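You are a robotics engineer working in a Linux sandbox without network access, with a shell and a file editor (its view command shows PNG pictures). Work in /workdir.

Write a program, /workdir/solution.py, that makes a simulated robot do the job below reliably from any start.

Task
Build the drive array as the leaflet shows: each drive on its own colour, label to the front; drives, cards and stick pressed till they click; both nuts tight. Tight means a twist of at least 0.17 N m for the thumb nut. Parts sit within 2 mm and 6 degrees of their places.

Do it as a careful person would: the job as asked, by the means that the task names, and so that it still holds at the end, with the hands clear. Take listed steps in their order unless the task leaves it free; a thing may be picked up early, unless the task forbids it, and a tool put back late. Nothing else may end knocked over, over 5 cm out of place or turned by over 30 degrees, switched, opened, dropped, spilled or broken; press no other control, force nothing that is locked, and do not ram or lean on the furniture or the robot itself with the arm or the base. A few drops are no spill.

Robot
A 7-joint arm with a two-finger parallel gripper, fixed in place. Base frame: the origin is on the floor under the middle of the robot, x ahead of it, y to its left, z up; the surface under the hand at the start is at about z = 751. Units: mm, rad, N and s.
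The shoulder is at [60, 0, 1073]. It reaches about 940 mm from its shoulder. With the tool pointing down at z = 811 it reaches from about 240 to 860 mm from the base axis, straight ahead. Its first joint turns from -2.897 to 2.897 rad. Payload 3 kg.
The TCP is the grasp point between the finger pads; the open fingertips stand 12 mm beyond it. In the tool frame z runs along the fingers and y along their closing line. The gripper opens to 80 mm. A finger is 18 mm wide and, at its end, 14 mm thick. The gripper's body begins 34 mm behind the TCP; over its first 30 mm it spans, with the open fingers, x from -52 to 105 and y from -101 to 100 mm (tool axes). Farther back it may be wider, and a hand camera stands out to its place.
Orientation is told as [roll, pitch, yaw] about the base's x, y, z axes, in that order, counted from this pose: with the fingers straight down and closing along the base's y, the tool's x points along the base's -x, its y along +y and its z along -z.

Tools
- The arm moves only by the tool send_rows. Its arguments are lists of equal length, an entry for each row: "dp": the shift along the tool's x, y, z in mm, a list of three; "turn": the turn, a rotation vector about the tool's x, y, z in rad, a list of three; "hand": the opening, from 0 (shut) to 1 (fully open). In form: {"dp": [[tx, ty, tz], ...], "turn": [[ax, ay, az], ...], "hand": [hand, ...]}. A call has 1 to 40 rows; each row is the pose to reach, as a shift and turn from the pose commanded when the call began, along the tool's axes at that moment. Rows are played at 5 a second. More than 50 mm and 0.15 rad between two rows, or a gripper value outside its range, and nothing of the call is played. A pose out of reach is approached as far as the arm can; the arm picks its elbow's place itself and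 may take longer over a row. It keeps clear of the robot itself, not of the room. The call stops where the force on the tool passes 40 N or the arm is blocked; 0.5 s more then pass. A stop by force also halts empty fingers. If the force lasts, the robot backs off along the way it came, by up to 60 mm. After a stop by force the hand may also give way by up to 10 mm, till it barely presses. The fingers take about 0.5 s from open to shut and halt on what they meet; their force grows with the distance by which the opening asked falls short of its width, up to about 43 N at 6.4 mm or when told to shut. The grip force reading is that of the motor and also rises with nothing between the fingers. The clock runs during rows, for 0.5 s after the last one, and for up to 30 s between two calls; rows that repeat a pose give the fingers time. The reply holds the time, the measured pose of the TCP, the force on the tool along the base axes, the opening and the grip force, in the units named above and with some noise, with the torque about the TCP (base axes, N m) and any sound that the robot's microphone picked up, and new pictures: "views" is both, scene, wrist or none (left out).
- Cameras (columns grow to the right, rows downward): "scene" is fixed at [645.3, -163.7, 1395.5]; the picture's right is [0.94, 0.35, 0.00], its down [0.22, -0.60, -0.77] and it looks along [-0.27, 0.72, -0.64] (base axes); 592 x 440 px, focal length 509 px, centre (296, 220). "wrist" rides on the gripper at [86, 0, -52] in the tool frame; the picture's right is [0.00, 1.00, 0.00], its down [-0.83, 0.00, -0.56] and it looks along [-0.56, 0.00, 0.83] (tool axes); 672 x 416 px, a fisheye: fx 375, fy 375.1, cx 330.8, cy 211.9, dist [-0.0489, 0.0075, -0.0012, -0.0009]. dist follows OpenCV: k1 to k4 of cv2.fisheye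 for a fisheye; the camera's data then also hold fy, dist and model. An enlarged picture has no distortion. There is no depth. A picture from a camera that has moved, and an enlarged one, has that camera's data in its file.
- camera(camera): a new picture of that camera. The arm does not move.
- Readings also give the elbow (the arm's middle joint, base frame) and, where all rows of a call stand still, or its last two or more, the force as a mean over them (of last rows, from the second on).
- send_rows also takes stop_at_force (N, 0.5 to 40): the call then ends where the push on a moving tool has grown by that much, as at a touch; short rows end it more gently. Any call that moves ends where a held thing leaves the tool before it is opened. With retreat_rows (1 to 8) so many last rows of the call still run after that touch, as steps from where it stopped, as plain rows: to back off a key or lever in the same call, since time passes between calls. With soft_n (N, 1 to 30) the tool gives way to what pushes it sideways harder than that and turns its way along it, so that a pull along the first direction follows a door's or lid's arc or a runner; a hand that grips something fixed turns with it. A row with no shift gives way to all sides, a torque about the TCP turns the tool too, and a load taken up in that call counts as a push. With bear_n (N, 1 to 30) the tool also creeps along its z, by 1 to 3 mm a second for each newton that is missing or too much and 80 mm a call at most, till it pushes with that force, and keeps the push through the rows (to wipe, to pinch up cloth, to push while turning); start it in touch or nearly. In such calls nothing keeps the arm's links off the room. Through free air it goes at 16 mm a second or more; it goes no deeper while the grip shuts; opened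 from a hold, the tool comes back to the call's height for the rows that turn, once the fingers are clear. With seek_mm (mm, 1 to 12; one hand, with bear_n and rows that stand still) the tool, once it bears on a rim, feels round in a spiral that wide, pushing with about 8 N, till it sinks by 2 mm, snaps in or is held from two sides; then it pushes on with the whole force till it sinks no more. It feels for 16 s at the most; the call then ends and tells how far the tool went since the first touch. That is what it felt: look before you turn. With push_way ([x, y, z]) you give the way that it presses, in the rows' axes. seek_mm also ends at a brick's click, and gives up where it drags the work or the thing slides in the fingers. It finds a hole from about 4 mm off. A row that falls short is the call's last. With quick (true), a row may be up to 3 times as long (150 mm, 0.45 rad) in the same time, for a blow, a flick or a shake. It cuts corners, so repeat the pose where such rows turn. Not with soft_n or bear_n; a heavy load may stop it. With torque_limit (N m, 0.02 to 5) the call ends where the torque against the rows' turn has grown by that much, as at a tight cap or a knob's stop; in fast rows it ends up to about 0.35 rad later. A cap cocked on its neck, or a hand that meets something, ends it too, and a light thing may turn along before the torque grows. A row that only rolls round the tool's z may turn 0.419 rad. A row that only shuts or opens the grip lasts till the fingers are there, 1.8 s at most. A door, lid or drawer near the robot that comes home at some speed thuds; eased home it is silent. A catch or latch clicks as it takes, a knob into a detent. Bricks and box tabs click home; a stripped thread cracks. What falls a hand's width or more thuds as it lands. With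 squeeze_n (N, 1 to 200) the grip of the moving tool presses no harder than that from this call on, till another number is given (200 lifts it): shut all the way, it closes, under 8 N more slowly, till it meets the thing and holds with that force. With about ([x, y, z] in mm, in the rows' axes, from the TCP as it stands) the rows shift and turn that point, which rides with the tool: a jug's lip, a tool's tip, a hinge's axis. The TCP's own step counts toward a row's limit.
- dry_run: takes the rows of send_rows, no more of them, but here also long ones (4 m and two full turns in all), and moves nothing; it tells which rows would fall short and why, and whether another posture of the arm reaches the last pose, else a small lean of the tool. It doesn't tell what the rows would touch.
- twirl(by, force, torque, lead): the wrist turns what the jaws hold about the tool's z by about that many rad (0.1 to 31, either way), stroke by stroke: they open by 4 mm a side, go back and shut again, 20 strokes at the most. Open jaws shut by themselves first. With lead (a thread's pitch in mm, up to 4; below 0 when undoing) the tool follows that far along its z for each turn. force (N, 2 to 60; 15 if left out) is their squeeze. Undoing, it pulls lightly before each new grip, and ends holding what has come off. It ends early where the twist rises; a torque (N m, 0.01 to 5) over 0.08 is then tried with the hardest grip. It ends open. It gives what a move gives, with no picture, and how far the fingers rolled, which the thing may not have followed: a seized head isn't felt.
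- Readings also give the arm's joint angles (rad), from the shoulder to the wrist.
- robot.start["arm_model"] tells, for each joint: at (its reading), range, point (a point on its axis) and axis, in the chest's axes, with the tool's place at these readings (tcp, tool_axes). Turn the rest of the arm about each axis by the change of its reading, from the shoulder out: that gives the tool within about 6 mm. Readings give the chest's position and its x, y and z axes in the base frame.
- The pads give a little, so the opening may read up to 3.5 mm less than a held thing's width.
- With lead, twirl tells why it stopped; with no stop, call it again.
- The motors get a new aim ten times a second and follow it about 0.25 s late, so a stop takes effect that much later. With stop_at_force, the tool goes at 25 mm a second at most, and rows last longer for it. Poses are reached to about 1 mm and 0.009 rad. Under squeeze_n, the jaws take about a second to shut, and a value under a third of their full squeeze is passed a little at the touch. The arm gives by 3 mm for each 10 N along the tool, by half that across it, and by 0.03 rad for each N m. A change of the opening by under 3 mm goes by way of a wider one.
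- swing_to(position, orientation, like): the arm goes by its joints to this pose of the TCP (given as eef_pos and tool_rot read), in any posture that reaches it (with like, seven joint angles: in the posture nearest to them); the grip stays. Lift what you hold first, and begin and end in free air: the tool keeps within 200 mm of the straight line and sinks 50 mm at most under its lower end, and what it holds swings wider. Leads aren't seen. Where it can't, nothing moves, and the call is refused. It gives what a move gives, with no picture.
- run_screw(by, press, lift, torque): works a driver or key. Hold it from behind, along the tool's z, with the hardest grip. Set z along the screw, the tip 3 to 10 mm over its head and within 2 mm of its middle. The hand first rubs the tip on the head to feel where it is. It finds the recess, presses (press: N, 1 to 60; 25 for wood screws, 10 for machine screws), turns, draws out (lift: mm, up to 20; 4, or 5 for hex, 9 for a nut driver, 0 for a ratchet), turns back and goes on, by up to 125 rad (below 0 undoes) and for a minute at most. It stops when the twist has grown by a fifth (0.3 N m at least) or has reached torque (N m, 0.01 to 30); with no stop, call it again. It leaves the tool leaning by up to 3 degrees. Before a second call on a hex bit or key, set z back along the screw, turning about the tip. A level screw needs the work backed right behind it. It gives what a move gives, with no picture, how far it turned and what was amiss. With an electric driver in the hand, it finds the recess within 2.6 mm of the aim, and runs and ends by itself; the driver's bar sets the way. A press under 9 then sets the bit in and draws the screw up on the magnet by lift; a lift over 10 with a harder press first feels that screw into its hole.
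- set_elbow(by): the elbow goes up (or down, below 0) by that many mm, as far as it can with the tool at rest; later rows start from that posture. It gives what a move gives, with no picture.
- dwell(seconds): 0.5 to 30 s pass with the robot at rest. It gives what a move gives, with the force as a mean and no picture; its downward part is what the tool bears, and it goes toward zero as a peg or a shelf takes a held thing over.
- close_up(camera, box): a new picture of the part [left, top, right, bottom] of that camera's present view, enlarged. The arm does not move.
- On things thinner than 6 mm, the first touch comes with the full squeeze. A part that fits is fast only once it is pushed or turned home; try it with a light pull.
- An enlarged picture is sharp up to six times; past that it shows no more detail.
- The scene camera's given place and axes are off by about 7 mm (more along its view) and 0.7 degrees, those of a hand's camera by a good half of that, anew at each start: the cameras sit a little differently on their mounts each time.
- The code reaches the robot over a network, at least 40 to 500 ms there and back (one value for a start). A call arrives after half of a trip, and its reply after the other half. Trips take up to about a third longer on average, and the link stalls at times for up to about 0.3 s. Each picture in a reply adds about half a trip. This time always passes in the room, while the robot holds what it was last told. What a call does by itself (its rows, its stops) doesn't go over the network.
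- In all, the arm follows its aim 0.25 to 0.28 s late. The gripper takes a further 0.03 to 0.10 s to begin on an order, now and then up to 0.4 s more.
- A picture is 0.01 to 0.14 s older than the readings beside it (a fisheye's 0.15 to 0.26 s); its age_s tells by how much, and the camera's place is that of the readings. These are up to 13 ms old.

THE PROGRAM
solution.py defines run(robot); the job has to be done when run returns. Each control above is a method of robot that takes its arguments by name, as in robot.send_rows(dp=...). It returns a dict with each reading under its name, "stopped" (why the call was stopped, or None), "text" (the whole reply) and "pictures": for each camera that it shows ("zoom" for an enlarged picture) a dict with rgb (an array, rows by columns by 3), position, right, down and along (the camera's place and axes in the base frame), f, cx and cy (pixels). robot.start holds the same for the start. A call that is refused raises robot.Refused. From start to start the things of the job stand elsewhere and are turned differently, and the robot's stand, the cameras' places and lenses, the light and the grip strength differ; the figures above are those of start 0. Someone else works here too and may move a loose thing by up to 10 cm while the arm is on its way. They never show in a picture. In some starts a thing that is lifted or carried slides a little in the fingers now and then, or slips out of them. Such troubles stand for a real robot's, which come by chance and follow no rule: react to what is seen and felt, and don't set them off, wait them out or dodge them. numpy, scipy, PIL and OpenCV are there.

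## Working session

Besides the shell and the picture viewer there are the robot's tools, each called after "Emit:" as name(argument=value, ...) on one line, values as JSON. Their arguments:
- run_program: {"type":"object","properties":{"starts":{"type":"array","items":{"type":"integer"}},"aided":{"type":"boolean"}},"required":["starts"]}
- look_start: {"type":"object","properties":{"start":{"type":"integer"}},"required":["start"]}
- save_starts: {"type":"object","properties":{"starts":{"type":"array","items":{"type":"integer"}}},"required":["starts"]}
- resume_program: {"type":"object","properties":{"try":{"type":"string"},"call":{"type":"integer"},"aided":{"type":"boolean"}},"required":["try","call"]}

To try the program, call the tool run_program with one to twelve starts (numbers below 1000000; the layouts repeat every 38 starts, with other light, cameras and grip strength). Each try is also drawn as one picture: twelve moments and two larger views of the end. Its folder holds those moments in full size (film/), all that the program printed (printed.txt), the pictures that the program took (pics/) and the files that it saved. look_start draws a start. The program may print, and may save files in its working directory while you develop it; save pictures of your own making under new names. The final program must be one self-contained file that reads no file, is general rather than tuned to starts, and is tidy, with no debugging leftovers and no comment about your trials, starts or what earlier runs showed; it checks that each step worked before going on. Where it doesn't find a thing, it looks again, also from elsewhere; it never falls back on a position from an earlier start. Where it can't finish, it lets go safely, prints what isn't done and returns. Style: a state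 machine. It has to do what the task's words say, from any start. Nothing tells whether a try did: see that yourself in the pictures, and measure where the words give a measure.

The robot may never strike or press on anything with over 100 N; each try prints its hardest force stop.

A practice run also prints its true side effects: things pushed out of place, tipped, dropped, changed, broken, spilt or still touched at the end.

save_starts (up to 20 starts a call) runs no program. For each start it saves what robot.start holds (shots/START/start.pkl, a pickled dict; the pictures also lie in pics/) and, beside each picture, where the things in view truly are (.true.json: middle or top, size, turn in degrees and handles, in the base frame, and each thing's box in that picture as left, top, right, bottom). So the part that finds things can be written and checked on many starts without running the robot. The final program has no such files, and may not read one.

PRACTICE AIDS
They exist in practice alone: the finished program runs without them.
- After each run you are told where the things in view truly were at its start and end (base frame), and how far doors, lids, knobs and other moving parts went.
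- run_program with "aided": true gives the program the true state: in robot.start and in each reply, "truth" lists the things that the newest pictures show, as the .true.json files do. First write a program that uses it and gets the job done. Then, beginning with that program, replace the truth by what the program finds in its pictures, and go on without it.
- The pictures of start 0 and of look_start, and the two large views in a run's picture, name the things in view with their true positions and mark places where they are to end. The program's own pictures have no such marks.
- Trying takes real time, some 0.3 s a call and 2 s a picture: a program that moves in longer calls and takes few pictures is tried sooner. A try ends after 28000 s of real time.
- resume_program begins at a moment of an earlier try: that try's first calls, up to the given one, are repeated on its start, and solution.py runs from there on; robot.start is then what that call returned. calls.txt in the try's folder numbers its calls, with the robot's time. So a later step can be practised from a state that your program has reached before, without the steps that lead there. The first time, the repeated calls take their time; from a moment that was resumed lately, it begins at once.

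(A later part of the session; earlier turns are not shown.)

```bash
cd /workdir && cat src/55_parts.py
```

```text
# ----------------------------------------------------------------------------- parts and grips

# A way to grip: across the part's x (axis 0) or y (axis 1), whose faces are `width` apart, `length`
# long and reach from `low` up to `top`; they lie `middle` off the part's origin.
Jaws = namedtuple('Jaws', 'axis width length low top cost middle', defaults=(0.0, 0.0))

# turns, flips: how many turns about z (0: any) and about x leave it the same; sides: on which it may
# come to lie; lifted: how high its holder keeps it; entry: how far it slides into its seat; early: how
# far above the seat it may be let go; click: whether it is pressed home; weight: in N.
Kind = namedtuple('Kind', 'turns flips sides lifted entry early click weight jaws')
KINDS = {
    'battery': Kind(2, 1, 'yxz', 0, 8, 4, False, 0.5, [Jaws(0, 17.8, 28, 2, 41.5), Jaws(1, 33.5, 12, 2, 41.5, 0.1)]),
    'memory': Kind(2, 1, 'x', 6, 5, 0, True, 0.1, [Jaws(0, 4, 64, 8, 29), Jaws(1, 68, 1.4, 8, 30, 0.5)]),
    'card': Kind(1, 1, 'xX', 6, 8, 4, True, 0.5, [Jaws(0, 1.6, 91.7, 10, 64)]),
    'filter': Kind(2, 4, 'x', 6, 10, 6, False, 0.2, [Jaws(0, 6, 59.7, 10, 60), Jaws(1, 59.7, 6, 10, 60, 0.1)]),
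    'stick': Kind(2, 1, 'yx', 6, 11, 4, True, 0.1, [Jaws(1, 8, 13, 14, 47), Jaws(0, 18, 3, 14, 47, 0.2)]),
    'fan': Kind(2, 4, 'x', 0, 10, 6, False, 0.8, [Jaws(1, 59.7, 24.8, 2, 60), Jaws(0, 24.8, 59.7, 2, 60, 0.2)]),
    'comb': Kind(1, 1, 'yYxXz', 0, 134, 28, False, 1.05, [Jaws(0, 20, 96, 2, 60, middle=2.3)]),
    'sleeve': Kind(0, 2, 'y', 0, 74, 16, False, 0.3, [Jaws(0, 15, 1, 2, 57)]),
    'drive': Kind(1, 1, 'yY', 6, 54, 10, True, 1.1, [Jaws(0, 69.8, 9.2, 60, 110), Jaws(1, 9.6, 69.8, 60, 110, 0.2)]),
    'plate': Kind(2, 1, '', 0, 17, 0, False, 1.4, [Jaws(0, 14, 58, 4, 19.5)]),
    'nut': Kind(0, 1, 'yz', 0, 13, 0, False, 0.4, [Jaws(0, 24, 1, 10, 20)]),
}
ON_POSTS, SWAYING = ('comb', 'sleeve', 'plate', 'nut'), ('memory', 'drive')

# The quarter turns that bring the side along an axis (a capital: against it) down.
SIDES = {'x': (0, 1, 0), 'X': (0, -1, 0), 'y': (-1, 0, 0), 'Y': (1, 0, 0), 'z': (2, 0, 0)}

PAD, TIP = np.array([0.0, 0.0, 3.0]), np.array([0.0, 0.0, 12.0])
TIPS = rounded(18.4, 0, 12)
PAD_POINTS = np.array([(x, 0, z) for x in range(-8, 9, 2) for z in range(-5, 12, 2)])
LEANS = np.radians([0, 7, -7, 14, -14, 21, -21, 28, -28, 36, -36, 45, -45, 55, -55, 65, -65])

# hold: the tool's pose in the part's frame
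Grip = namedtuple('Grip', 'hold width cost')


@functools.lru_cache(None)
def hand_skin(opening):
    """Points on the fingers and on the near side of the gripper's body."""
    finger = FINGER_SKIN[::3] + [0, opening / 2, 0]
    return np.vstack([BODY_SKIN[BODY_SKIN[:, 2] > -70], finger, finger * [1, -1, 1]])


def hold_at(pad, across, approach):
    R = np.c_[np.cross(across, approach), across, approach]
    return frame(pad - R @ PAD, R)


def hand_fits(model, hold, width):
    """Whether the hand, holding the part like that, touches it with nothing but its pads."""
    pads = apply(hold, PAD_POINTS + [[(0, width / 2, 0)], [(0, -width / 2, 0)]])
    return (min(solid.gap(pads).min() for solid in model.solids) > -0.7
            and min(solid.gap(apply(hold, hand_skin(width + 6))).min() for solid in model.solids) > 1)


@functools.lru_cache(None)
def grips_of(kind):
    """All firm grips on an upright part; the cost grows with lean, leverage and a small or shallow hold."""
    grips = []
    for jaws in KINDS[kind].jaws:
        across = np.eye(3)[jaws.axis]
        along = np.cross(UP, across)
        reach = jaws.length / 2 - 4
        offsets = spaced(0, reach, 11) if reach > 2 else {'drive': [0, 3, 6.5], 'sleeve': [0, 3, 6.5, 8.5]}.get(kind, [0])
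        depths = [d for d in (24, 16, 8, 4.5, 1) if jaws.top - d > jaws.low]
        sides = (1, -1) if KINDS[kind].turns == 1 else (1,)
        for side, offset, lean, depth in itertools.product(sides, np.unique([offsets, np.negative(offsets)]),
                                                           LEANS, depths):
            hold = hold_at(across * jaws.middle + along * offset + UP * (jaws.top - depth),
                           side * across, rot(across * lean) @ -UP)
            pad = apply(hold, PAD_POINTS)
            on = (np.abs(pad @ along) < jaws.length / 2 + 0.6) & (pad[:, 2] > jaws.low) & (pad[:, 2] < jaws.top)
            share = on.mean() * 18 / min(max(jaws.length, 2), 18)
            if share > 0.3 and hand_fits(MODELS[kind], hold, jaws.width):
                leverage = abs(offset) / (12 if reach <= 2 else 40)
                slight = 2 * max(0.9 - share, 0) ** 2 + ((22 - depth) ** 2 - (22 - depths[0]) ** 2) / 250
                grips.append(Grip(hold, jaws.width, jaws.cost + 0.8 * abs(lean) + lean ** 2 + leverage + slight))
    return grips


@functools.lru_cache(None)
def grips_all_round(kind):
    """Grips on a fallen part; some take it with just the corner of the pads that comes down to the table."""
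    model, weight, grips = MODELS[kind], KINDS[kind].weight, []
    fine = PAD + np.array([(x, 0, z) for x, z in itertools.product(np.arange(-8.75, 9, 0.5), repeat=2)])
    ways = list(itertools.product(model.solids, range(3 if KINDS[kind].turns else 1), np.radians(np.arange(0, 360, 7.5))))
    if not KINDS[kind].turns:
        ways.append((disc(13, 0, model.height), 2, np.pi / 2))
    for solid, axis, angle in (way for way in ways if way[0].half[way[1]] < 36):
        width, inplane = 2 * solid.half[axis], [(axis + 1) % 3, (axis + 2) % 3]
        rounding = np.array([solid.corner, solid.corner, solid.bevel]) * (0.3 if axis == 2 else 1)
        face, corner = np.clip(solid.half - rounding, 1.5, solid.half), 9.2 * (abs(np.sin(angle)) + abs(np.cos(angle))) + 0.4
        across, approach = np.eye(3)[axis], np.zeros(3)
        approach[inplane] = np.cos(angle), np.sin(angle)
        places = [{*solid.middle[k] + spaced(-1, 1, 10 / face[k]) * max(face[k] - 5, 0),
                   *model.corners[:, k].max() - corner - np.arange(0, 5 if kind == 'nut' and k == 2 else 1, 1.5),
                   model.corners[:, k].min() + corner,
                   *(s.middle[k] + side * (s.half[k] + corner + 1) for s in model.solids if s is not solid for side in (1, -1))}
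                  for k in inplane]
        for place in itertools.product(*places):
            pad = solid.middle.copy()
            pad[inplane] = place
            holds = [hold_at(pad, side * across, approach) for side in (1, -1)]
            area = (np.abs(apply(holds[0], fine) - solid.middle) <= face + 0.1 * across).all(1).sum() / 4
            if area > 3 + 10 * (weight > 0.15):
                cost = 8 / np.sqrt(area) + weight * np.linalg.norm(pad - model.middle) / 60
                grips += [Grip(hold, width, cost) for hold in holds if hand_fits(model, hold, width)]
    return grips


@functools.lru_cache(None)
def presses_of(kind):
    """All ways to set the shut fingers' tips on the top of a kind of part."""
    model, presses = MODELS[kind], []
    top = max(model.solids, key=lambda solid: solid.middle[2] + solid.half[2])
    long = np.eye(3)[top.half[:2].argmax()]
    for yaw, lean, shift, offset in itertools.product(np.arange(24) * np.pi / 12, np.radians([0, 10, -10, 20, -20]),
                                                      (0, 5, -5), (0, 0.3, -0.3, 0.6, -0.6)):
        R = rot(UP * yaw) @ rot([0, lean, 0]) @ TOOL_DOWN
        touch = TIP + [9 * np.sign(-R[2, 0]) if lean else shift, 0, 0]
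        hold = frame(top.middle + (UP + offset * long) * top.half - R @ touch, R)
        seam = abs(R[:, 0] @ long) if top.half.min() < 3 else 0
        gap = min(solid.gap(apply(hold, hand_skin(0))).min() for solid in model.solids)
        if not (lean and shift) and seam < 0.9 and gap > -0.5:
            presses.append(Grip(hold, 0.0, 2 * abs(lean) + abs(shift) / 25 + 1.5 * abs(offset) + seam / 3))
    return presses


def turned_over(model, turn):
    """That turn about the middle of the box that holds the model."""
    middle = (model.corners.min(0) + model.corners.max(0)) / 2
    return frame(middle, rot(turn)) @ frame(-middle)


def resting(model, R):
    """The model's pose as it touches the table over the origin, turned like that."""
    corners = model.corners @ R.T
    return frame(-np.r_[(corners.min(0) + corners.max(0))[:2] / 2, corners[:, 2].min()], R)


def lying(model, side):
    return resting(model, rot(np.pi / 2 * np.array(SIDES[side])))


class Thing:
    """A part, with its step in the leaflet and the seats (in the chassis' frame) that it may take.

    rests: its poses on a bare table; strayed: whether it has been lost from sight, and so may have fallen;
    last: where it was seen before that; misses: the spots where it has been sought in vain since;
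    parked, hemmed: how often it has been set down for another grip, and how often the hand had no room for it.
    """

    def __init__(self, step, name, kind, colours, seats):
        self.step, self.name, self.kind, self.colours, self.seats = step, name, kind, colours, seats
        self.model, self.colour = MODELS[kind], next(filter(None, colours))
        self.turns, self.flips, sides, self.lifted, self.entry, self.early, self.click, self.weight, _ = KINDS[kind]
        self.rests = [np.eye(4)] * (kind not in ('card', 'memory')) + [lying(self.model, side) for side in sides]
        self.pose = self.seat = self.holder = self.last = None
        self.done, self.strayed, self.facing, self.misses = False, False, 0.0, []
        self.parked = self.hemmed = 0

    def lose(self):
        self.last, self.pose, self.strayed = self.last if self.pose is None else self.pose, None, True

    def alike(self, pose):
        """The poses, but for turns about its z, in which it is the same; the most upright one first."""
        turns = np.arange(self.flips) * 2 * np.pi / self.flips
        return sorted((pose @ turned_over(self.model, (a, 0, 0)) for a in turns), key=lambda T: -T[2, 2])

    def same_as(self, pose):
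        """All poses in which it is the same; if it stands, only the upright ones."""
        return np.vstack([T @ self.twins for T in ([pose] if upright(pose) else self.alike(pose))])

    def bedded(self, pose, table):
        """The pose made exact, if it is nearly one in which the part lies on a side on the table."""
        for rest in self.rests if not upright(pose) else ():
            spin = np.arctan2(*pose[2, 1::-1]) - np.arctan2(*rest[2, 1::-1])
            for T in self.same_as(pose) if self.turns else [pose @ flat(yaw=spin * (abs(rest[2, 2]) < 0.5))]:
                up, middle = T[:3, :3] @ rest[2, :3], apply(T, self.model.middle)
                level = frame(middle, rot(np.cross(up, UP))) @ shifted(T, -middle)
                sunk = table + rest[2, 3] - level[2, 3]
                if up[2] > 0.997 and abs(sunk) < 2:
                    return raised(level, sunk)
        return pose

    def likely_rests(self):
        """Upright as it has stood; once it has strayed, also on its sides."""
        stood = [flat(z=self.lifted * (not self.parked))]
        return stood + [T for T in self.rests if self.strayed and not np.allclose(T, stood[0])]

    def regrips(self, pose):
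        """How often the hand has to turn it, from that pose, till it stands."""
        level = any(abs(pose[2, jaws.axis]) < 0.5 for jaws in KINDS[self.kind].jaws)
        return 0 if upright(pose) else 1 if pose[2, 2] > -0.5 and (level or not self.turns) else 2

    @property
    def twins(self):
        """The turns about its z after which it is the same."""
        count = self.turns or 24
        return np.array([flat(yaw=2 * np.pi * k / count) for k in range(count)])

    def holder_at(self, pose):
        """(model, pose) of the plate and the slot that it stands in."""
        x, y = 2 * self.model.solids[0].half[:2]
        solids = [Solid(x + 50, y + 40, -self.lifted, 0), Solid(x + 6, y + 6, 0, 10)]
        return Model(solids), flat(*pose[:3, 3], yaw_of(pose))


def leaflet_parts():
    """The parts in the leaflet's order."""
    def posts(z):
        return [flat(-POST_X, 0, z), flat(POST_X, 0, z, np.pi)]

    def drives(step, *colours):
        return [Thing(step, f'{c} drive', 'drive', [None, c], [flat(0, BAYS[c], 20)]) for c in colours]

    def pair(step, name, kind, colour, z):
        return [Thing(step, f'{n} {name}', kind, [colour], posts(BOARD + z)) for n in ('first', 'second')]

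    return [Thing(2, 'memory card', 'memory', ['teal'], [flat(-108, 24, BOARD)]),
            Thing(2, 'purple battery', 'battery', ['purple'], [flat(-107.3, -37.6, BOARD)]),
            Thing(3, 'red controller card', 'card', ['crimson'], [flat(-72, 0, BOARD)]),
            Thing(4, 'dust filter', 'filter', ['white'], [flat(110.4, 14.5, BOARD)]),
            Thing(4, 'orange stick', 'stick', ['orange'], [flat(95, -48, BOARD)]),
            Thing(5, 'fan', 'fan', ['black'], [flat(79.5, 14.5, BOARD)]),
            *pair(6, 'comb', 'comb', 'white', 0), *pair(7, 'sleeve', 'sleeve', 'steel', 60),
            *drives(8, 'green', 'blue'), *drives(9, 'yellow', 'red'),
            Thing(10, 'top plate', 'plate', ['steel', 'black'], [flat(0, 0, BOARD + 117)]),
            *pair(11, 'thumb nut', 'nut', 'brass', 121)]


# start, end: the part's poses when the fingers have shut and when they open; openings: of the fingers
# there; seated: whether the end is at its seat; turn: by which they turn it on the spot as they shut
Plan = namedtuple('Plan', 'cost grip start end openings seated turn', defaults=(0.0,))

# For each grip: the least cost of taking or leaving the part, and the pose, the opening and the turn for it.
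Choice = namedtuple('Choice', 'cost pose opening turn')


def spun(pose, point, angle):
    """The pose turned about the plumb line through the point."""
    return flat(*point, angle) @ flat(*-point) @ pose


class Planner:
    """Chooses a grip that the hand has room for where a part is and where it goes."""
    TAKE, LEAVE, TURN = {14: 0, 9: 0.15, 5.5: 0.5}, {8: 0, 5.5: 0.15, 3.5: 0.5}, {60: 0, 45: 0, 30: 0}

    def __init__(self, room, obstacles, part, grips=None):
        self.room, self.obstacles, self.part = room, obstacles, part
        self.relief = Relief(room.mat, obstacles)
        self.grips = grips or (grips_of if upright(part.pose) else grips_all_round)(part.kind)
        self.holds = np.array([grip.hold for grip in self.grips])
        self.widths = np.array([grip.width for grip in self.grips])
        self.costs = np.array([grip.cost for grip in self.grips])

    def reach_costs(self, tools, rise):
        """The cost of tool poses, and of the ways straight up from them, to the arm and at the walls."""
        lifted = np.stack([tools] * 3)
        lifted[..., 2, 3] += np.array([0, rise / 2, rise])[:, None]
        posture, gap = self.room.margin(lifted, hand_corners(self.widths.max() + 10))
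        q = posture.joints
        cost = (3 * np.maximum(1.1 - q[..., 2], 0) + np.maximum(np.abs(q[..., 3]) - 0.6, 0)
                + 2 * np.maximum(0.45 - q[..., 4], 0) + 3 * np.maximum(0.1 - posture.slack, 0)
                + np.maximum(1 - gap / 25, 0) + np.maximum(1 - gap / 5, 0))
        return np.where((posture.slack > 0) & (gap > 0), cost, np.inf).max(0), posture.balls[0]

    def feasible(self, pose):
        """Which grips on the part at that pose point downward, close about level and keep above the table."""
        rows, floor = pose[2] @ self.holds, min(self.room.table, apply(pose, self.part.model.corners)[:, 2].min())
        body, tips = ((rows[:, :3] @ points.T).min(1) + rows[:, 3] - floor for points in (BODY_CORNERS, TIPS))
        return (rows[:, 2] < -0.2) & (np.abs(rows[:, 1]) < (0.2 if upright(pose) else 0.5)) & (body > 1.6) & (tips > 0.3)

    def choose(self, poses, spares, usable=True, surcharge=0.0, best=None, turn=0.0):
        """The Choice among poses of the part, for the grips that are usable; spares: {mm of opening: cost}."""
        count = len(self.grips)
        best = best or Choice(np.full(count, np.inf), np.stack([np.eye(4)] * count), np.zeros(count), np.zeros(count))
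        for pose in poses:
            k = np.flatnonzero(usable & (best.cost > surcharge + 0.05) & self.feasible(pose))
            if not len(k):
                continue
            cost, balls = self.reach_costs(pose @ self.holds[k], self.room.table + self.room.ABOVE_ALL - pose[2, 3])
            cost += 3 * np.abs(self.holds[k, :3, 1] @ pose[2, :3])
            k, cost, balls = (v[cost + surcharge < best.cost[k]] for v in (k, cost + surcharge, balls))
            tools = pose @ self.holds[k]
            gap = self.relief.body_gap(tools, balls)
            k, tools, cost = (v[gap > 2.5] for v in (k, tools, cost + np.maximum(1 - gap / 10, 0)))
            for spare, extra in spares.items():
                opening = np.minimum(self.widths[k] + spare, 80)
                gap = self.relief.finger_gap(tools, opening)
                total = np.where(gap > 0.9, cost + extra + 1.5 * np.maximum(1 - gap / 4, 0), np.inf)
                better = total < best.cost[k]
                for field, value in zip(best, (total[better], pose, opening[better], turn)):
                    field[k[better]] = value
        return best

    def take(self, pose, usable=True):
        return self.choose(self.part.same_as(pose), self.TAKE, usable)

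    def take_aslant(self, pose, take):
        """Betters the Choice by grips that turn the part on the spot as the fingers shut."""
        part, model = self.part, self.part.model
        beside, surface = Planner(self.room, self.obstacles + [(model, pose)], part), skin(model.solids, 6)
        length = pose[:3, (np.ptp(model.corners, axis=0) * np.hypot(*pose[:2, :3])).argmax()]
        for way, offset in itertools.product((1, -1), (0, 22, -22) if model.radius > 40 else (0,)):
            pivot = apply(pose, model.middle) + offset * length
            for angle in np.radians(np.arange(10, 61 - abs(offset) / 2.2, 10)):
                turned = spun(pose, pivot, way * angle)
                if self.relief.gaps(shifted(turned, 3 * UP + self.room.off_wall(model, turned)), surface).min() < 1.5:
                    break
                for T in part.same_as(turned):
                    off = np.linalg.norm((apply(T, self.holds[:, :3] @ np.r_[PAD, 1]) - pivot)[:, :2], axis=1)
                    near = (off < 12.5) & self.feasible(T)
                    for spare in (1, 25, 45):
                        near[near] = self.relief.finger_gap(T @ self.holds[near], np.minimum(self.widths[near] + spare, 80)) > 0.9
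                    for usable, extra in ((near & (off < 7), 0), (near, 3 * (model.radius < 40))):
                        beside.choose([T], self.TURN, usable, 2 + angle + abs(offset) / 30 + extra, take, way * angle)

    def leave(self, seats, usable=True):
        """The Choice for leaving the part at one of the seats, or in its guide a little above it."""
        part, best = self.part, None
        for early in np.unique(np.minimum(np.arange(0, 30, 4), part.early)):
            surcharge = 0.3 * bool(early) + early / 18
            best = self.choose([raised(seat, early) for seat in seats], self.LEAVE, usable, surcharge, best)
        return best

    def join(self, take, leave, seated):
        total = self.costs + take.cost + leave.cost
        k = total.argmin()
        return Plan(total[k], self.grips[k], take.pose[k].copy(), leave.pose[k], (take.opening[k], leave.opening[k]),
                    seated, take.turn[k])

    def cheapest(self, costs, count=40):
        total = self.costs + costs
        return total <= min(np.sort(total)[:count][-1], 99)

    def free_spots(self):
        """Poses on the mat, in easy reach, with the most room round them."""
        points = apply(self.room.mat, lattice(range(-320, 241, 20), range(-120, 141, 20), 0))
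        around = np.vstack([circle(d, 1) for d in (1, 60, 120, 170)])
        room = np.minimum(self.relief.gaps(np.eye(4), points[:, None] + around), 30)
        awkward = np.abs(np.linalg.norm((points - self.room.chain.shoulder)[:, :2], axis=1) - 500)
        score = room.mean(1) - np.maximum(awkward - 60, 0) / 15 - 100 * (room[:, :32].min(1) < 28)
        spots = []
        while len(spots) < 3 and score.max() > -50:
            spots.append(flat(*points[score.argmax()]))
            score[np.linalg.norm(points - spots[-1][:3, 3], axis=1) < 90] = -100
        return spots

    def stands(self, rest, period=2 * np.pi):
        """The ways to set the part on a free spot in that rest."""
        yaws = np.arange(0, period - 0.01, np.pi / 6)
        return [spot @ flat(yaw=yaw) @ rest for spot in self.free_spots() for yaw in yaws]

    def to_rest(self, take):
        """The Plan to a free spot: upright if the grips allow, else such that the next grip can turn it further.

        If need be the part is let go a little aslant, and falls the rest of the way.
        """
        part, best = self.part, self.join(take, take._replace(cost=np.inf), False)
        for slant, rest in itertools.product((0, 0.2, -0.2), part.rests):
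            toll, left = 4 * part.regrips(rest) + 10 * abs(slant), resting(part.model, rot([slant, 0, 0]) @ rest[:3, :3])
            further = np.any([self.feasible(raised(T, self.room.table + 1)) for T in part.rests + part.seats
                              if part.regrips(T) < part.regrips(rest)], axis=0)
            usable = self.cheapest(np.where(self.feasible(raised(left, self.room.table)), take.cost, np.inf), 200)
            for pose in self.stands(left) if usable.any() and best.cost > toll else ():
                plan = self.join(take, self.choose([pose], self.TAKE, usable), False)
                cost = plan.cost + toll
                if cost < best.cost and not upright(rest):
                    cost += min((self.costs + self.take(pose @ inverse(left) @ rest, further).cost).min(), 50)
                if cost < best.cost:
                    best = plan._replace(cost=cost)
        return best

    def to_ledge(self, take, leave):
        """The Plan to lean the memory card, which cannot stand, on the chassis' edge for another grip."""
        part, plans = self.part, []
        usable = self.cheapest(take.cost, 400)
        for quarter, along in itertools.product(range(4), np.linspace(-1, 1, 5)):
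            edge, span = (125, 32) if quarter % 2 == 0 else (66, 90)
            pose = self.obstacles[0][1] @ flat(yaw=quarter * np.pi / 2) @ frame((edge + 15.6, along * span, 0.5), rot([0, -0.72, 0]))
            plan = self.join(take, self.choose(pose @ part.twins, self.LEAVE, usable), False)
            if np.isfinite(plan.cost) and self.relief.gaps(pose, part.model.corners[:8] * [1, 1.2, 0] + UP).min() > 3:
                plan = plan._replace(cost=plan.cost + self.join(self.take(pose, np.isfinite(leave.cost)), leave, True).cost)
                plans.append(plan)
        return plans

    def plan(self, pose, seats):
        """The cheapest Plan: to a seat, or to a free spot from where another grip takes it there."""
        part, take = self.part, self.take(pose)
        leave = self.leave(seats, (upright(pose) or part.kind == 'memory') | np.isfinite(take.cost))
        best = self.join(take, leave, True)
        if (self.costs + take.cost).min() > (2.5 if part.kind == 'comb' else 5) and not (part.lifted and upright(pose)):
            self.take_aslant(pose, take)
        if not upright(pose) and part.kind == 'memory':
            plans = [best._replace(cost=best.cost - 2 * part.parked), *self.to_ledge(take, leave)]
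            best = min(plans, key=lambda plan: plan.cost)
            return best if np.isfinite(best.cost) else self.to_rest(take)
        if not upright(pose):
            parked = self.to_rest(take)
            return best if best.cost + 4 < parked.cost + 2 * part.parked or parked.cost > 50 else parked
        detour = 1.5 + 2 * bool(part.holder) + 2 * part.parked
        least = (self.costs + take.cost).min() + (self.costs + leave.cost).min() + self.costs.min() + detour
        if best.cost > least and upright(part.rests[0]):
            first, second = self.cheapest(take.cost), self.cheapest(leave.cost)
            for stand in self.stands(part.rests[0], 2 * np.pi / len(part.twins)):
                poses = stand @ part.twins
                there = self.join(take, self.choose(poses, self.TAKE, first), False)
                if there.cost < best.cost:
                    cost = there.cost + self.join(self.choose(poses, self.TAKE, second), leave, True).cost + detour
                    if cost < best.cost:
                        best = there._replace(cost=cost)
        return best

    def tips_behind(self, pose, way):
        """The ways to hold the shut fingers low behind the part at that pose, to push it that way."""
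        middle = apply(pose, self.part.model.middle)
        surface = apply(pose, skin(self.part.model.solids, 4)) - middle
        near = surface[np.abs(surface @ np.cross(UP, way)) < 15]
        low, top = surface[:, 2].min() + 1.5, near[:, 2].max()
        for eighth, lean, z in itertools.product(range(8), (0, 0.3, -0.3), spaced(low, min(top - 4, low + 14), 7)):
            R = rot(UP * (np.arctan2(way[1], way[0]) + eighth * np.pi / 4)) @ rot([0, lean, 0]) @ TOOL_DOWN
            hand = hand_skin(0) @ R.T
            rise = z - hand[:, 2].min()
            ahead = (hand[hand[:, 2] + rise < top + 2] @ way).max()
            if low <= z and ahead < 30:
                tool = frame(middle + UP * rise + way * ((near @ way).min() - 3 - ahead), R)
                yield Grip(inverse(pose) @ tool, 0.0, eighth % 2 + 2 * abs(lean) + (z - low) / 10)

    def shove(self, pose):
        """The Plan to push a hemmed-in part, with the shut fingers, to where a grip has room to spare; or None."""
        part, room, surface = self.part, self.room, skin(self.part.model.solids, 4)
        sunk, plans = room.table - apply(pose, surface)[:, 2].min(), []

        def blocked(T):
            return (self.relief.gaps(raised(T, 3), surface) < 0.5).mean()

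        for way in unit(circle(1, 0)):
            pushes = list(self.tips_behind(pose, way))
            if not pushes:
                continue
            tips, takes = Planner(room, self.obstacles, part, pushes), [np.inf]
            first = tips.choose([pose], {0: 0})
            rolls = 0 if part.turns or lean_of(pose) < 0.5 else np.linalg.norm(np.cross(way, pose[:3, 2]))
            for length in range(15, 151, 15):
                end, toll = shifted(pose, length * way), length / 40 + 3 * rolls
                first = first._replace(cost=np.maximum(first.cost, tips.choose([end], {0: 0}).cost))
                if blocked(end) > blocked(pose) + 0.03 or toll + first.cost.min() >= min([p.cost for p in plans] + [99]):
                    break
                down = part.bedded(raised(end, sunk), room.table)
                free = room.on_mat(apply(down, part.model.middle), 20) and not blocked(down)
                takes.append((self.costs + self.take(down).cost).min() if free else np.inf)
                plans.append(tips.join(first, first._replace(cost=toll + max(takes[-2:])), False)._replace(end=down))
        return min((p for p in plans if np.isfinite(p.cost)), key=lambda p: p.cost, default=None)

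    def onward(self, seats):
        """The Plan for the part as it is held: to one of the seats if that can be, else to a free spot."""
        held = Choice(np.zeros(1), np.eye(4)[None], np.full(1, 80.0), np.zeros(1))
        plan = self.join(held, self.leave(seats), True)
        return plan if np.isfinite(plan.cost) else self.to_rest(held)
```

```bash
cd /workdir && cat src/60_sight.py
```

```text
# ----------------------------------------------------------------------------- what is where

def levelled(pose, z):
    return flat(*pose[:2, 3], z, yaw_of(pose))


def padded(model, pose, margin):
    corners = apply(pose, model.corners)
    return corners + margin * unit(corners - corners.mean(0))


def gap_between(model, A, B):
    """How far the corners of a model move, at most, from one pose to the other."""
    return np.linalg.norm(apply(A, model.corners) - apply(B, model.corners), axis=1).max()


# The face that tells how a part is turned: its normal, and points on it.
FACES = {
    'card': (np.array([1.0, 0, 0]), np.array([(0.9, y, z) for y in range(-12, 13, 3) for z in range(27, 43, 3)])),
    'drive': (np.array([0, -1.0, 0]),
              np.array([(x, -4.7, z) for x in (-24, -21, -18, -5, 0, 5, 18, 21, 24) for z in range(80, 93, 3)])),
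}


def face_vote(kind, shades, seen):
    """From 1 if the points show a card's plain red side or a drive's label, to -1 for heat sink or hub."""
    if kind == 'card':
        return np.clip((np.median(shades[seen, 0]) - 0.42) / 0.3, -1, 1)
    hub = np.abs(FACES[kind][1][:, 0]) < 10
    if min(seen[hub].mean(), seen[~hub].mean()) < 0.4:
        return 0.0
    return np.clip((0.38 - np.median(shades[seen & hub, 2]) + np.median(shades[seen & ~hub, 2])) / 0.3, -1, 1)


# pose: of a part in the tool's axes; sure: whether both cameras show it so; slid: whether it is clearly not as it was
Held = namedtuple('Held', 'pose sure slid')


class Scene:
    """Where the mat, the chassis and the parts are, and the looks that tell it.

    pictures: the last wide ones; sights, marks: the pictures and the fits that calibrate the scene camera.
    """
    SCENE_DOUBT = [6, 6, 6, 10, 10, 10] + [0.02] * 6

    def __init__(self, arm):
        self.arm, self.eyes, self.parts = arm, Eyes(arm), leaflet_parts()
        self.room = self.chassis = None
        self.pictures, self.sights, self.marks, self.surveys = [], [], [], 0

    def others(self, part=None):
        """(model, pose) of the chassis and of all parts in sight but this one."""
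        return [(MODELS['chassis'], self.chassis)] + [(p.model, p.pose) for p in self.parts
                                                      if p is not part and p.pose is not None]

    def obstacles(self, part=None):
        return self.others(part) + [p.holder for p in self.parts if p.holder]

    def free_seats(self, part):
        taken = [p.seat for p in self.parts if p.done and p.kind == part.kind]
        return [self.chassis @ seat @ twin for seat in part.seats
                if all(distance(seat, T) > 5 for T in taken) for twin in part.twins]

    def planner(self, part, grips=None):
        return Planner(self.room, self.obstacles(part), part, grips)

    def free_height(self, part, tool, opening, least):
        """How far above that pose the hand has room all round, and at least that far."""
        relief = Relief(self.room.mat, self.obstacles(part))
        heights = least + np.arange(0, 160, 5.0)
        tools = np.array([raised(tool, h) for h in heights])
        gaps = np.minimum(relief.finger_gap(tools, opening), relief.gaps(tools, BODY_SKIN).min(-1))
        return heights[np.argmax(np.r_[gaps[:-1] > 6, True])]

    def cost_of_order(self, first, second):
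        """What the two parts of a step cost the planner if they are set in in this order."""
        seats = self.free_seats(first)
        plan = self.planner(first).plan(first.pose, seats)
        seat = min(seats, key=lambda T: gap_between(first.model, T, plan.end))
        obstacles = [(model, seat if pose is first.pose else pose) for model, pose in self.obstacles(second)]
        seats = [T for T in self.free_seats(second) if distance(T, seat) > 5]
        return min(plan.cost, 99) + min(Planner(self.room, obstacles, second).plan(second.pose, seats).cost, 50)

    # ------------------------------------------------------------------------- getting about

    def rise(self, outline=HAND_CORNERS):
        """Straight up, till the hand and its load are above everything."""
        top = self.room.aloft(self.arm.aim, outline)
        if distance(self.arm.aim, top) > 4 and not self.arm.feel(top, 8, 15):
            raise Trouble(f'the hand was stopped as it rose ({self.arm.stopped})', 'recover')

    def travel(self, goal, outline=HAND_CORNERS):
        """Straight up, across above everything, and straight down; a drifted elbow is righted high up."""
        arm, room = self.arm, self.room
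        self.rise(outline)
        if abs(arm.joints[2]) > 0.4 and arm.feel(raised(arm.aim, 80), 8, 15):
            arm.swing(arm.aim)
        over = room.aloft(goal, outline)
        if not (all(arm.swing(stop) for stop in room.route(arm.aim, over, outline))
                and (distance(over, goal) < 0.5 or arm.feel(goal, 5, 15))):
            raise Trouble(f'the arm was stopped on its way ({arm.stopped})', 'recover')

    def step_aside(self, outline=HAND_CORNERS):
        """Takes the arm to where it hides least from the scene camera, above all of the chassis."""
        board, things = apply(self.chassis, ring(rounded(270, 150, 20), 20)[0]), np.array([T[:3, 3] for _, T in self.others()])

        def merit(tool):
            lens, (posture, gap) = self.eyes.lens('scene', tool), self.room.margin(tool, outline)
            seen = 3 * lens.shows(board).mean() + lens.shows(things + 40 * UP).mean()
            return seen - distance(tool, self.arm.home) / 1000 - 9 * (gap < 30 or posture.slack < 0.05)

        self.travel(max((self.room.aloft(flat(yaw=yaw) @ self.arm.home, outline) for yaw in np.arange(-6, 7) * 0.15), key=merit), outline)

    def look_from(self, target, distances, cost):
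        """Goes to the viewpoint for which cost(tools, joints, lines of sight) is least."""
        tools, joints = self.room.viewpoints(target, distances)
        if not len(tools):
            tools, joints = self.room.viewpoints(target, range(200, 600, 40), 10)
        if not len(tools):
            raise Trouble('the hand camera cannot be brought over it', 'search')
        now = self.arm.chain.solve(self.arm.aim).joints
        effort = 0.08 * np.abs(joints - now).max(1) + 0.15 * np.abs(joints[:, 3]) + (tools[:, 2, 3] - TABLE) / 1000
        self.travel(tools[np.argmin(cost(tools, joints, tools[:, :3, :3] @ CAMERA_AXES[2]) + effort)])

    def wide_picture(self):
        picture = self.eyes.picture('wrist')
        balance(picture, apply(self.room.mat, lattice(range(-380, 381, 20), range(-170, 171, 20), 0)))
        self.eyes.casts['wrist'] = picture.cast
        return picture

    def close_picture(self, part, pose, margin=8, camera='wrist'):
        return self.eyes.picture(camera, padded(part.model, pose, margin))

    def side_look(self, part, merit, next_tool, margin=15):
        """A close picture of a part, from where merit(camera) is high and the next tool pose is near."""
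        following = self.arm.chain.solve(next_tool).joints
        self.look_from(apply(part.pose, UP * 0.7 * part.model.height), (190, 230, 270, 310), lambda tools, joints, _: (
            0.15 * np.abs(joints - following).max(1) - [merit(self.eyes.lens('wrist', T)) for T in tools]))
        return self.close_picture(part, part.pose, margin)

    def look_at(self, part, next_tool):
        """A close picture whose edges fix the part's place on the table well in every direction."""
        model, others, floor = part.model, self.others(part), self.floor(part.pose)

        def merit(lens):
            edges = Edges(lens, model, part.pose, 0, others, floor)
            J = slopes(edges, part.pose, free_basis(model, part.pose[:3, :3])[:2], model.middle)
            return 0.7 * np.log(np.linalg.eigvalsh(J.T * edges.weight @ J)[0] + 0.3)

        return self.side_look(part, merit, next_tool)

    # ------------------------------------------------------------------------- chassis, mat and cameras

    def orient(self, pictures):
        """Finds the chassis and the mat roughly, in a picture of each camera."""
        views = [Overview([p], flat(450, 0, TABLE), (900, 1500), 5) for p in pictures.values()]
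        score, self.chassis = max((view.find(chassis_template())[0] for view in views), key=lambda found: found[0])
        for camera, picture in pictures.items():
            balance(picture, apply(self.chassis, ring(rounded(310, 190, 0), 10)[0]))
            self.eyes.casts[camera] = picture.cast
        view = Overview(list(pictures.values()), flat(*self.chassis[:3, 3]), (1300, 1300), 10)
        mat = view.find(mat_template())[0][1]
        self.room = Room(self.arm.chain, mat @ flat(yaw=np.pi * (mat[:2, 1] @ mat[:2, 3] > 0)))
        return score > 0.11

    def seek_chassis(self, picture, pose, size):
        """Fits the chassis in a picture, within a patch of that size round the pose."""
        model = MODELS['chassis']
        if size:
            pose = Overview([picture], pose, (size, size), 3).find(chassis_template())[0][1]
        return fit([picture], model, pose, free_basis(model), [14, 14, 8, 10], [4, 4, 4, 4, 2, 2], UP * 20)

    def calibrate_hand_camera(self):
        """Looks at the chassis from all round, to learn its place and how the camera sits."""
        pictures, fits = [], []
        for k, roll in enumerate(np.linspace(1.6, -3.1, 8)):
            self.look_from(apply(self.chassis, UP * 20), (230, 270, 310, 350), lambda tools, joints, sights: (
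                np.abs(joints[:, 5] - roll) + 2 * np.abs(np.arccos(-tools[:, 2, 2]) - 0.6 * (k % 2))))
            pictures.append(self.eyes.picture('wrist', apply(self.chassis, rounded(260, 140, 20))))
            fits.append(self.seek_chassis(pictures[-1], self.chassis, 0 if k else 420))
            if fits[-1].quality < 0.4:
                return False
            self.chassis = levelled(fits[-1].pose, TABLE)
        for _ in range(3):
            self.eyes.mounts['wrist'], self.chassis, misfit = calibrate(
                [(p, MODELS['chassis']) for p in pictures], levelled(self.chassis, self.chassis[2, 3]), fits,
                [4, 4, 4, 10, 10, 10, 20, 20, 20, 20, 0.15, 0.15])
            if misfit < 0.22:
                break
            fits = [self.seek_chassis(picture, self.chassis, 0) for picture in pictures]
        return misfit < 0.35

    def calibrate_scene_camera(self):
        """Learns how the scene camera sits: roughly from the chassis, then from all that has been found."""
        model = MODELS['chassis']
        self.eyes.mounts['scene'] = np.zeros(6)
        pictures = [self.eyes.picture('scene', padded(model, self.chassis, 10))]
        found = self.seek_chassis(pictures[0], self.chassis, 360)
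        if found.quality < 0.4:
            return False
        self.eyes.mounts['scene'] = calibrate([(pictures[0], model)], self.chassis, [found], self.SCENE_DOUBT)[0]
        self.marks = [fit(pictures, Group([(model, self.chassis)]), np.eye(4), free_basis(model)[:2], [], [1, 1])]
        for kinds in (('drive',), ('card', 'filter', 'stick', 'memory')):
            members = [(p.model, p.pose) for p in self.parts if p.kind in kinds and p.pose is not None]
            if members:
                group = Group(members)
                pictures.append(self.eyes.picture('scene', padded(group, np.eye(4), 10)))
                self.marks.append(fit(pictures[-1:], group, np.eye(4), free_basis(group)[:2], [7, 7], [3, 3],
                                      floor=self.room.table + 18))
        self.sights = [(picture, Group(self.others())) for picture in pictures]
        self.eyes.mounts['scene'], _, misfit = calibrate(self.sights, np.eye(4), self.marks, self.SCENE_DOUBT)
        return misfit < 0.5

    def refine_scene_camera(self, part, held, pictures):
        """Learns more of the scene camera from a part aloft, if the hand camera shows that it has not slid."""
        near, far = pictures
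        kept = fit([near], part.model, near.carrier @ held, free_basis(part.model), [], [0.3] * 6)
        if kept.quality > 0.8 and evidence(kept) > 4:
            group = Group([(part.model, kept.pose)])
            found = fit([far], group, np.eye(4), np.c_[far.axes[:2], np.zeros((2, 3))], [4, 4], [3, 3])
            if found.quality > 0.7 and evidence(found) > 8 and found.spread.max() < 0.3:
                self.sights.append((far, group))
                self.marks.append(found)
                self.eyes.mounts['scene'] = calibrate(self.sights, np.eye(4), self.marks, self.SCENE_DOUBT)[0]

    def refit_chassis(self, pictures, about=np.zeros(3), load=()):
        """Corrects the chassis' place, most exactly about a point on it; tells whether it was seen.

        It is sought with all that is built on it, where it was and where its template shows it;
        its own edges then set it right, if enough of them show.
        """
        model, basis = MODELS['chassis'], free_basis(MODELS['chassis'])[:3]
        whole = Group([(model, np.eye(4))] + [(p.model, p.seat) for p in self.parts if p.done])
        loose = [(p.model, p.pose) for p in self.parts if not p.done and p.pose is not None] + list(load)
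        view = Overview(pictures, self.chassis @ flat(yaw=-0.7), (500, 500), 3)
        shown = view.find(chassis_template()._replace(period=1.4))[0][1]
        still, *moved = (fit(pictures, whole, pose, basis, limits, [1, 1, 0.5], about, loose)
                         for pose, limits in ((self.chassis, []), (self.chassis, [3, 3, 2]), (shown, [6, 6, 4])))
        found = max([still] + [f for f in moved if f.quality > still.quality + 0.04 and evidence(f, 0.45) > 10],
                    key=lambda f: f.quality)
        if found.quality < 0.52:
            return False
        self.move_chassis(found.pose)
        bare = fit(pictures, model, self.chassis, basis, [], [0.5, 0.5, 0.25], about, self.others()[1:] + list(load))
        if evidence(bare) > 15:
            self.move_chassis(bare.pose)
        return True

    def check_chassis(self, about, load):
        """Refits the chassis from where the hand is, with the scene camera too if the hand camera shows little."""
        corners = apply(self.chassis, rounded(250, 132, 20))
        near = self.eyes.picture('wrist', corners)
        plenty = len(Edges(near, MODELS['chassis'], self.chassis, 0, self.others()[1:] + load).points) > 60
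        if plenty and self.refit_chassis([near], about, load):
            return True
        far = self.eyes.picture('scene', corners)
        return self.refit_chassis([near, far], about, load) or self.refit_chassis([far], about, load)

    def move_chassis(self, pose):
        self.chassis = pose
        for part in self.parts:
            if part.done:
                part.pose = pose @ part.seat

    def measure_mat(self):
        room, model = self.room, MODELS['mat']
        rough = Overview(self.pictures, room.mat, (940, 520), 4).find(mat_template())[0][1]
        rough = levelled(rough @ flat(yaw=np.pi * (rough[:3, 0] @ room.mat[:3, 0] < 0)), self.chassis[2, 3])
        self.room = Room(room.chain, fit(self.pictures, model, rough, free_basis(model)[:3], [5, 5, 3], [3, 3, 3]).pose)

    def measure_leaflet(self):
        model = MODELS['leaflet']
        found = fit(self.pictures + [self.eyes.picture('scene')], model, self.room.mat @ flat(-60, -260),
                    free_basis(model)[:3], [60, 30, 30], [30, 20, 20], np.zeros(3))
        if found.quality > 0.35:
            self.room.leaflet = found.pose

    # ------------------------------------------------------------------------- the parts

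    def sweep(self):
        """Takes wide pictures all over the mat, each time from other places."""
        mat, side = self.room.mat, (-1) ** self.surveys
        self.pictures = []
        for x, y in ((-300, 0), (-160, 90), (-100, -90), (50, 90), (150, -90), (290, 90), (330, -90)):
            self.look_from(apply(mat, (x + 25 * (self.surveys % 3), side * y, 0)), (320, 360), lambda tools, _, sights: (
                np.arccos(np.clip(-sights[:, 2], -1, 1)) + 0.5 * np.abs(tools[:, :3, 1] @ mat[:3, 1])))
            self.pictures.append(self.wide_picture())
        self.surveys += 1

    def take_stock(self):
        """Brings the places of all loose parts up to date with the wide pictures."""
        for part in self.parts:
            if not part.done and part.pose is not None and self.fit_loose(part, self.pictures, part.pose, 2).quality < 0.45:
                part.lose()
        self.detect([p for p in self.parts if p.pose is None])

    def in_holder(self, pose):
        return upright(pose) and pose[2, 3] > self.room.table + 3

    def floor(self, pose):
        """How much of a part's foot is out of sight: little on the table, more in a holder."""
        return 11 if self.in_holder(pose) else 1 if upright(pose) else -1

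    def fit_loose(self, part, pictures, pose, reach):
        """Fits a part that rests on the table or in its holder, or else leans in some way."""
        model, others, floor = part.model, self.others(part), self.floor(pose)
        basis, lean = free_basis(model, pose[:3, :3]), 1.5 if floor > 1 else 0.4
        limits = [reach, reach, min(reach, 3)] if part.turns or not upright(pose) else [reach, reach]
        found = fit(pictures, model, pose, basis, limits, [2, 2, 2, 0.3, lean, lean], others=others, floor=floor)
        top = UP * model.height if upright(pose) else model.middle
        overhang = apply(inverse(self.room.mat), found.pose[:3, 3])[0] - TABLE_END
        if upright(pose) and overhang > 2:
            turn = found.pose[:3, :3].T @ self.room.mat[:3, 1] * overhang / model.height
            leaning = found.pose @ frame(top, rot(turn)) @ frame(-top)
            return fit(pictures, model, leaning, basis, [2, 2], [1, 1, 1, 0.3, 0.7, 0.7], top, others, floor)
        if 0.25 < found.quality < 0.7:
            tipped = fit(pictures, model, found.pose, basis[[4, 5, 3, 0, 1, 2]], [5, 5, 2], [2, 2, 1, 1, 1, 1],
                         top, others, floor)
            if tipped.quality > found.quality + 0.15:
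                found = tipped
        return found._replace(pose=part.bedded(found.pose, self.room.table))

    def open_to(self, part, points):
        """Which points lie on the table, and not where the part has been sought in vain."""
        x, y, _ = np.moveaxis(apply(inverse(self.room.mat), points), -1, 0)
        allowed = (np.abs(x) < MAT[0] / 2 + 25) & (y > -MAT[1] / 2 - 60) & (y < MAT[1] / 2 + 25)
        for miss in part.misses:
            allowed &= np.linalg.norm((points - miss)[..., :2], axis=-1) > 25
        return allowed & (self.room.wall_gap(points) > 0)

    def beside(self, points, things):
        """Which points lie neither under nor over the (model, pose) pairs."""
        return np.all([solid.gap(apply(inverse(pose), points * [1, 1, 0] + UP * apply(pose, solid.middle))) > 5
                       for model, pose in things for solid in model.solids[:2]], axis=0)

    def detect(self, parts):
        """Looks for the parts in the wide pictures, as they rest on the table, the most distinct ones first."""
        view = Overview(self.pictures, self.room.mat, MAT + 120, 1.6)
        points = apply(self.room.mat, view.grid)
        for part in sorted(parts, key=lambda p: p.colour in ('white', 'black', 'steel')):
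            allowed, best = self.open_to(part, points) & self.beside(points, self.others(part)), 0.06
            for rest in part.likely_rests():
                period = 2 * np.pi if part.kind == 'comb' or not upright(rest) else np.pi if part.turns else 1e-3
                for score, spot in view.find(part_template(part.model, part.colours, rest, period), 4, allowed=allowed):
                    found = self.fit_loose(part, self.pictures, spot @ rest, 3)
                    if found.quality > 0.45 and score * found.quality ** 2 > best:
                        best, part.pose = score * found.quality ** 2, found.pose
            if part.pose is not None:
                part.facing = 0.0
                self.settle_facing(part, self.pictures)
                if self.in_holder(part.pose) and part.holder is None:
                    part.holder = part.holder_at(part.pose)

    def guess(self, part):
        """Puts a lost part where the wide pictures show a patch of its colour that nothing else accounts for."""
        view, best = Overview(self.pictures, self.room.mat, MAT + 120, 3), 0.0
        width = part.model.solids[part.colours.index(part.colour)].half.mean() / view.step
        same = [(p.model, p.pose) for p in self.parts if p.colour == part.colour and p.pose is not None]
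        for z in (4, 12, 20, 28, 36, 48, 70, 100, 135):
            points, like = apply(self.room.mat, view.grid + UP * z), view.colour_map(z, part.colour)
            score = cv2.GaussianBlur(like, (0, 0), 0.5 * width) - cv2.GaussianBlur(like, (0, 0), 2 * width)
            score *= self.open_to(part, points) & self.beside(points, same)
            if z > 40:
                score *= ~self.beside(points, self.others(part))
            if part.last is not None:
                score /= 1 + (np.linalg.norm((points - part.last[:3, 3])[..., :2], axis=-1) / 300) ** 2
            if score.max() > best:
                best, part.pose = score.max(), frame(points.reshape(-1, 3)[score.argmax()] - part.model.middle)

    def study(self, part):
        """Looks at a part from three sides, to tell how it lies and which way round."""
        pictures, model, others = [], part.model, self.others(part)
        middle = apply(part.pose, model.middle)

        def merit(lens):
            way = unit(lens.eye - middle)
            apart = min([np.linalg.norm(way - unit(p.eye - middle)) for p in pictures] + [1.0])
            return 2 * apart - way[2] + 2 * lens.shows(apply(part.pose, model.corners), others).mean()

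        def settled(pose):
            basis = free_basis(model, pose[:3, :3])
            return refit(pictures, fit(pictures, model, pose, basis, [], [1.5] * 6, others=others), model, basis, others=others)

        while len(pictures) < 3:
            pictures.append(self.side_look(part, merit, self.arm.aim, 40))
        best = max(map(settled, [part.pose, *Hunt(pictures, part, self.room.table).find(middle, 8)]), key=evidence)
        turned = [settled(best.pose @ turned_over(model, turn)) for turn in np.pi * np.eye(3)]
        best = max([best] + turned, key=lambda f: evidence(f) + 4 * upright(f.pose))
        if best.quality < 0.55:
            part.pose, part.misses = None, part.misses + [middle]
            raise Trouble('it is not where it was sought', 'search')
        part.pose, part.strayed, part.facing, part.misses = part.alike(best.pose)[0], False, 0.0, []
        self.settle_facing(part, pictures)

    def settle_facing(self, part, pictures):
        """Adds up what tells how a card or drive is turned, and turns its pose round if need be."""
        if part.kind not in FACES:
            return
        (normal, points), others = FACES[part.kind], self.others(part)
        for (sign, pose), picture in itertools.product(((1, part.pose), (-1, part.pose @ flat(yaw=np.pi))), pictures):
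            world = apply(pose, points)
            seen = picture.shows(world, others)
            slant = unit(picture.eye - world.mean(0)) @ pose[:3, :3] @ normal
            if slant > 0.2 and seen.mean() > 0.4:
                shades = shade(sample(picture.rgb, picture.project(world))) - picture.cast
                part.facing += sign * min(slant / 0.35, 1) * face_vote(part.kind, shades, seen)
        if part.facing < 0:
            part.pose, part.facing = part.pose @ flat(yaw=np.pi), -part.facing

    def look_at_face(self, part, slant):
        (normal, points), others = FACES[part.kind], self.others(part)
        probes = np.vstack([apply(part.pose @ flat(yaw=yaw), points[::4]) for yaw in (0, np.pi)])

        def merit(lens):
            return 2 * lens.shows(probes, others).mean() - 3 * abs(abs(lens.axes[2] @ part.pose[:3, :3] @ normal) - slant)

        self.settle_facing(part, [self.side_look(part, merit, self.arm.aim)])

    def showing_pose(self, part, held, tool, outline):
        """The tool pose, raised, turned and shifted so that the scene camera sees the held part from its side."""
        room, pivot = self.room, apply(tool @ held, part.model.middle)
        spots = [pivot] + [p for p in pivot + circle(240, 0)[::2] if room.on_mat(p, 60)]
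        best, best_score = room.aloft(tool, outline), -np.inf
        for spot, angle in itertools.product(spots, np.radians(range(-90, 91, 15))):
            turned = room.aloft(shifted(spun(tool, pivot, angle), spot - pivot), outline)
            effort = 0.06 * abs(angle) + 0.04 * bool(angle) + 0.15 * (spot is not pivot)
            posture, gap = room.margin(turned, outline)
            if posture.slack > 0 and gap > (20 if effort else 0) and 0.75 - effort > best_score:
                lens, pose = self.eyes.lens('scene', turned), turned @ held
                points = apply(pose, part.model.seen_edges(apply(inverse(pose), lens.eye))[0])
                slant = abs(unit(lens.eye - turned[:3, 3]) @ turned[:3, 1])
                score = lens.shows(points).mean() * (0.25 + min(slant, 0.5)) - effort
                if score > best_score:
                    best, best_score = turned, score
        return best

    def held_pictures(self, part, held):
        corners = np.vstack([padded(part.model, raised(self.arm.pose @ held, -slide), 8) for slide in (0, 20)])
        return [self.eyes.picture(camera, corners) for camera in ('wrist', 'scene')]

    def fit_held(self, part, held, pictures, pivots):
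        """How the part is Held; it is sought where it was, and where it may have slid or pivoted to."""
        model, tool, pad = part.model, pictures[0].carrier, apply(inverse(held), PAD)
        across, none = held[1, :3], np.zeros(3)
        down = unit(np.cross(across, np.cross(across, (tool @ held)[2, :3])))
        along, turn = np.cross(across, down), 1 / np.linalg.norm(model.corners - pad, axis=1).max()
        basis = np.array([np.r_[down, none], np.r_[along, none], np.r_[none, across * turn],
                          np.r_[across, none], np.r_[none, along * turn], np.r_[none, down * turn]])
        starts = [(slide, 0, pivot / turn) for slide in range(0, 29, 7) for pivot in pivots]
        starts += [(0, shift, 0) for shift in (8, -8, 16, -16) if any(pivots)]
        tries = [(none, [], 0.5), (none, [1.5] * 3, 1)] + [(np.array(start), [4] * 3, 1) for start in starts]
        kept, near, *far = (fit(pictures, model, twisted(tool @ held, basis[:3], start, pad), basis, limits,
                                [doubt] * 3 + [0.4, 0.3, 0.3], pad, self.others(part)) for start, limits, doubt in tries)
        found = max(far, key=lambda f: f.quality)
        if found.quality < 0.75 and any(pivots):
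            found = refit(pictures, found, model, basis, pad, self.others(part))
        if found.quality < max(near.quality + 0.15, 0.55):
            found = near
        slid = (kept.quality < min(found.quality - 0.2, 0.5) and evidence(found) > 10
                and gap_between(model, found.pose, tool @ held) > 1.8)
        views = sum(len(e.points) > 12 for e in found.edges)
        return Held(inverse(tool) @ found.pose, found.quality > 0.6 and views == 2, slid)

    def fit_seated(self, part, seat, heights):
        """Fits of a part over its seat, one near each of the heights."""
        corners = np.vstack([padded(part.model, raised(seat, h), 8) for h in heights])
        pictures = [self.eyes.picture(camera, corners) for camera in ('wrist', 'scene')]
        basis = free_basis(part.model)[[3, 0, 1, 2, 4, 5]]
        return [fit(pictures, part.model, raised(seat, h), basis, [1.5], [1, 0.5, 0.5, 0.5, 0.7, 0.7],
                    others=self.others(part), floor=min(part.entry, 12) * (part.kind != 'nut')) for h in heights]
```

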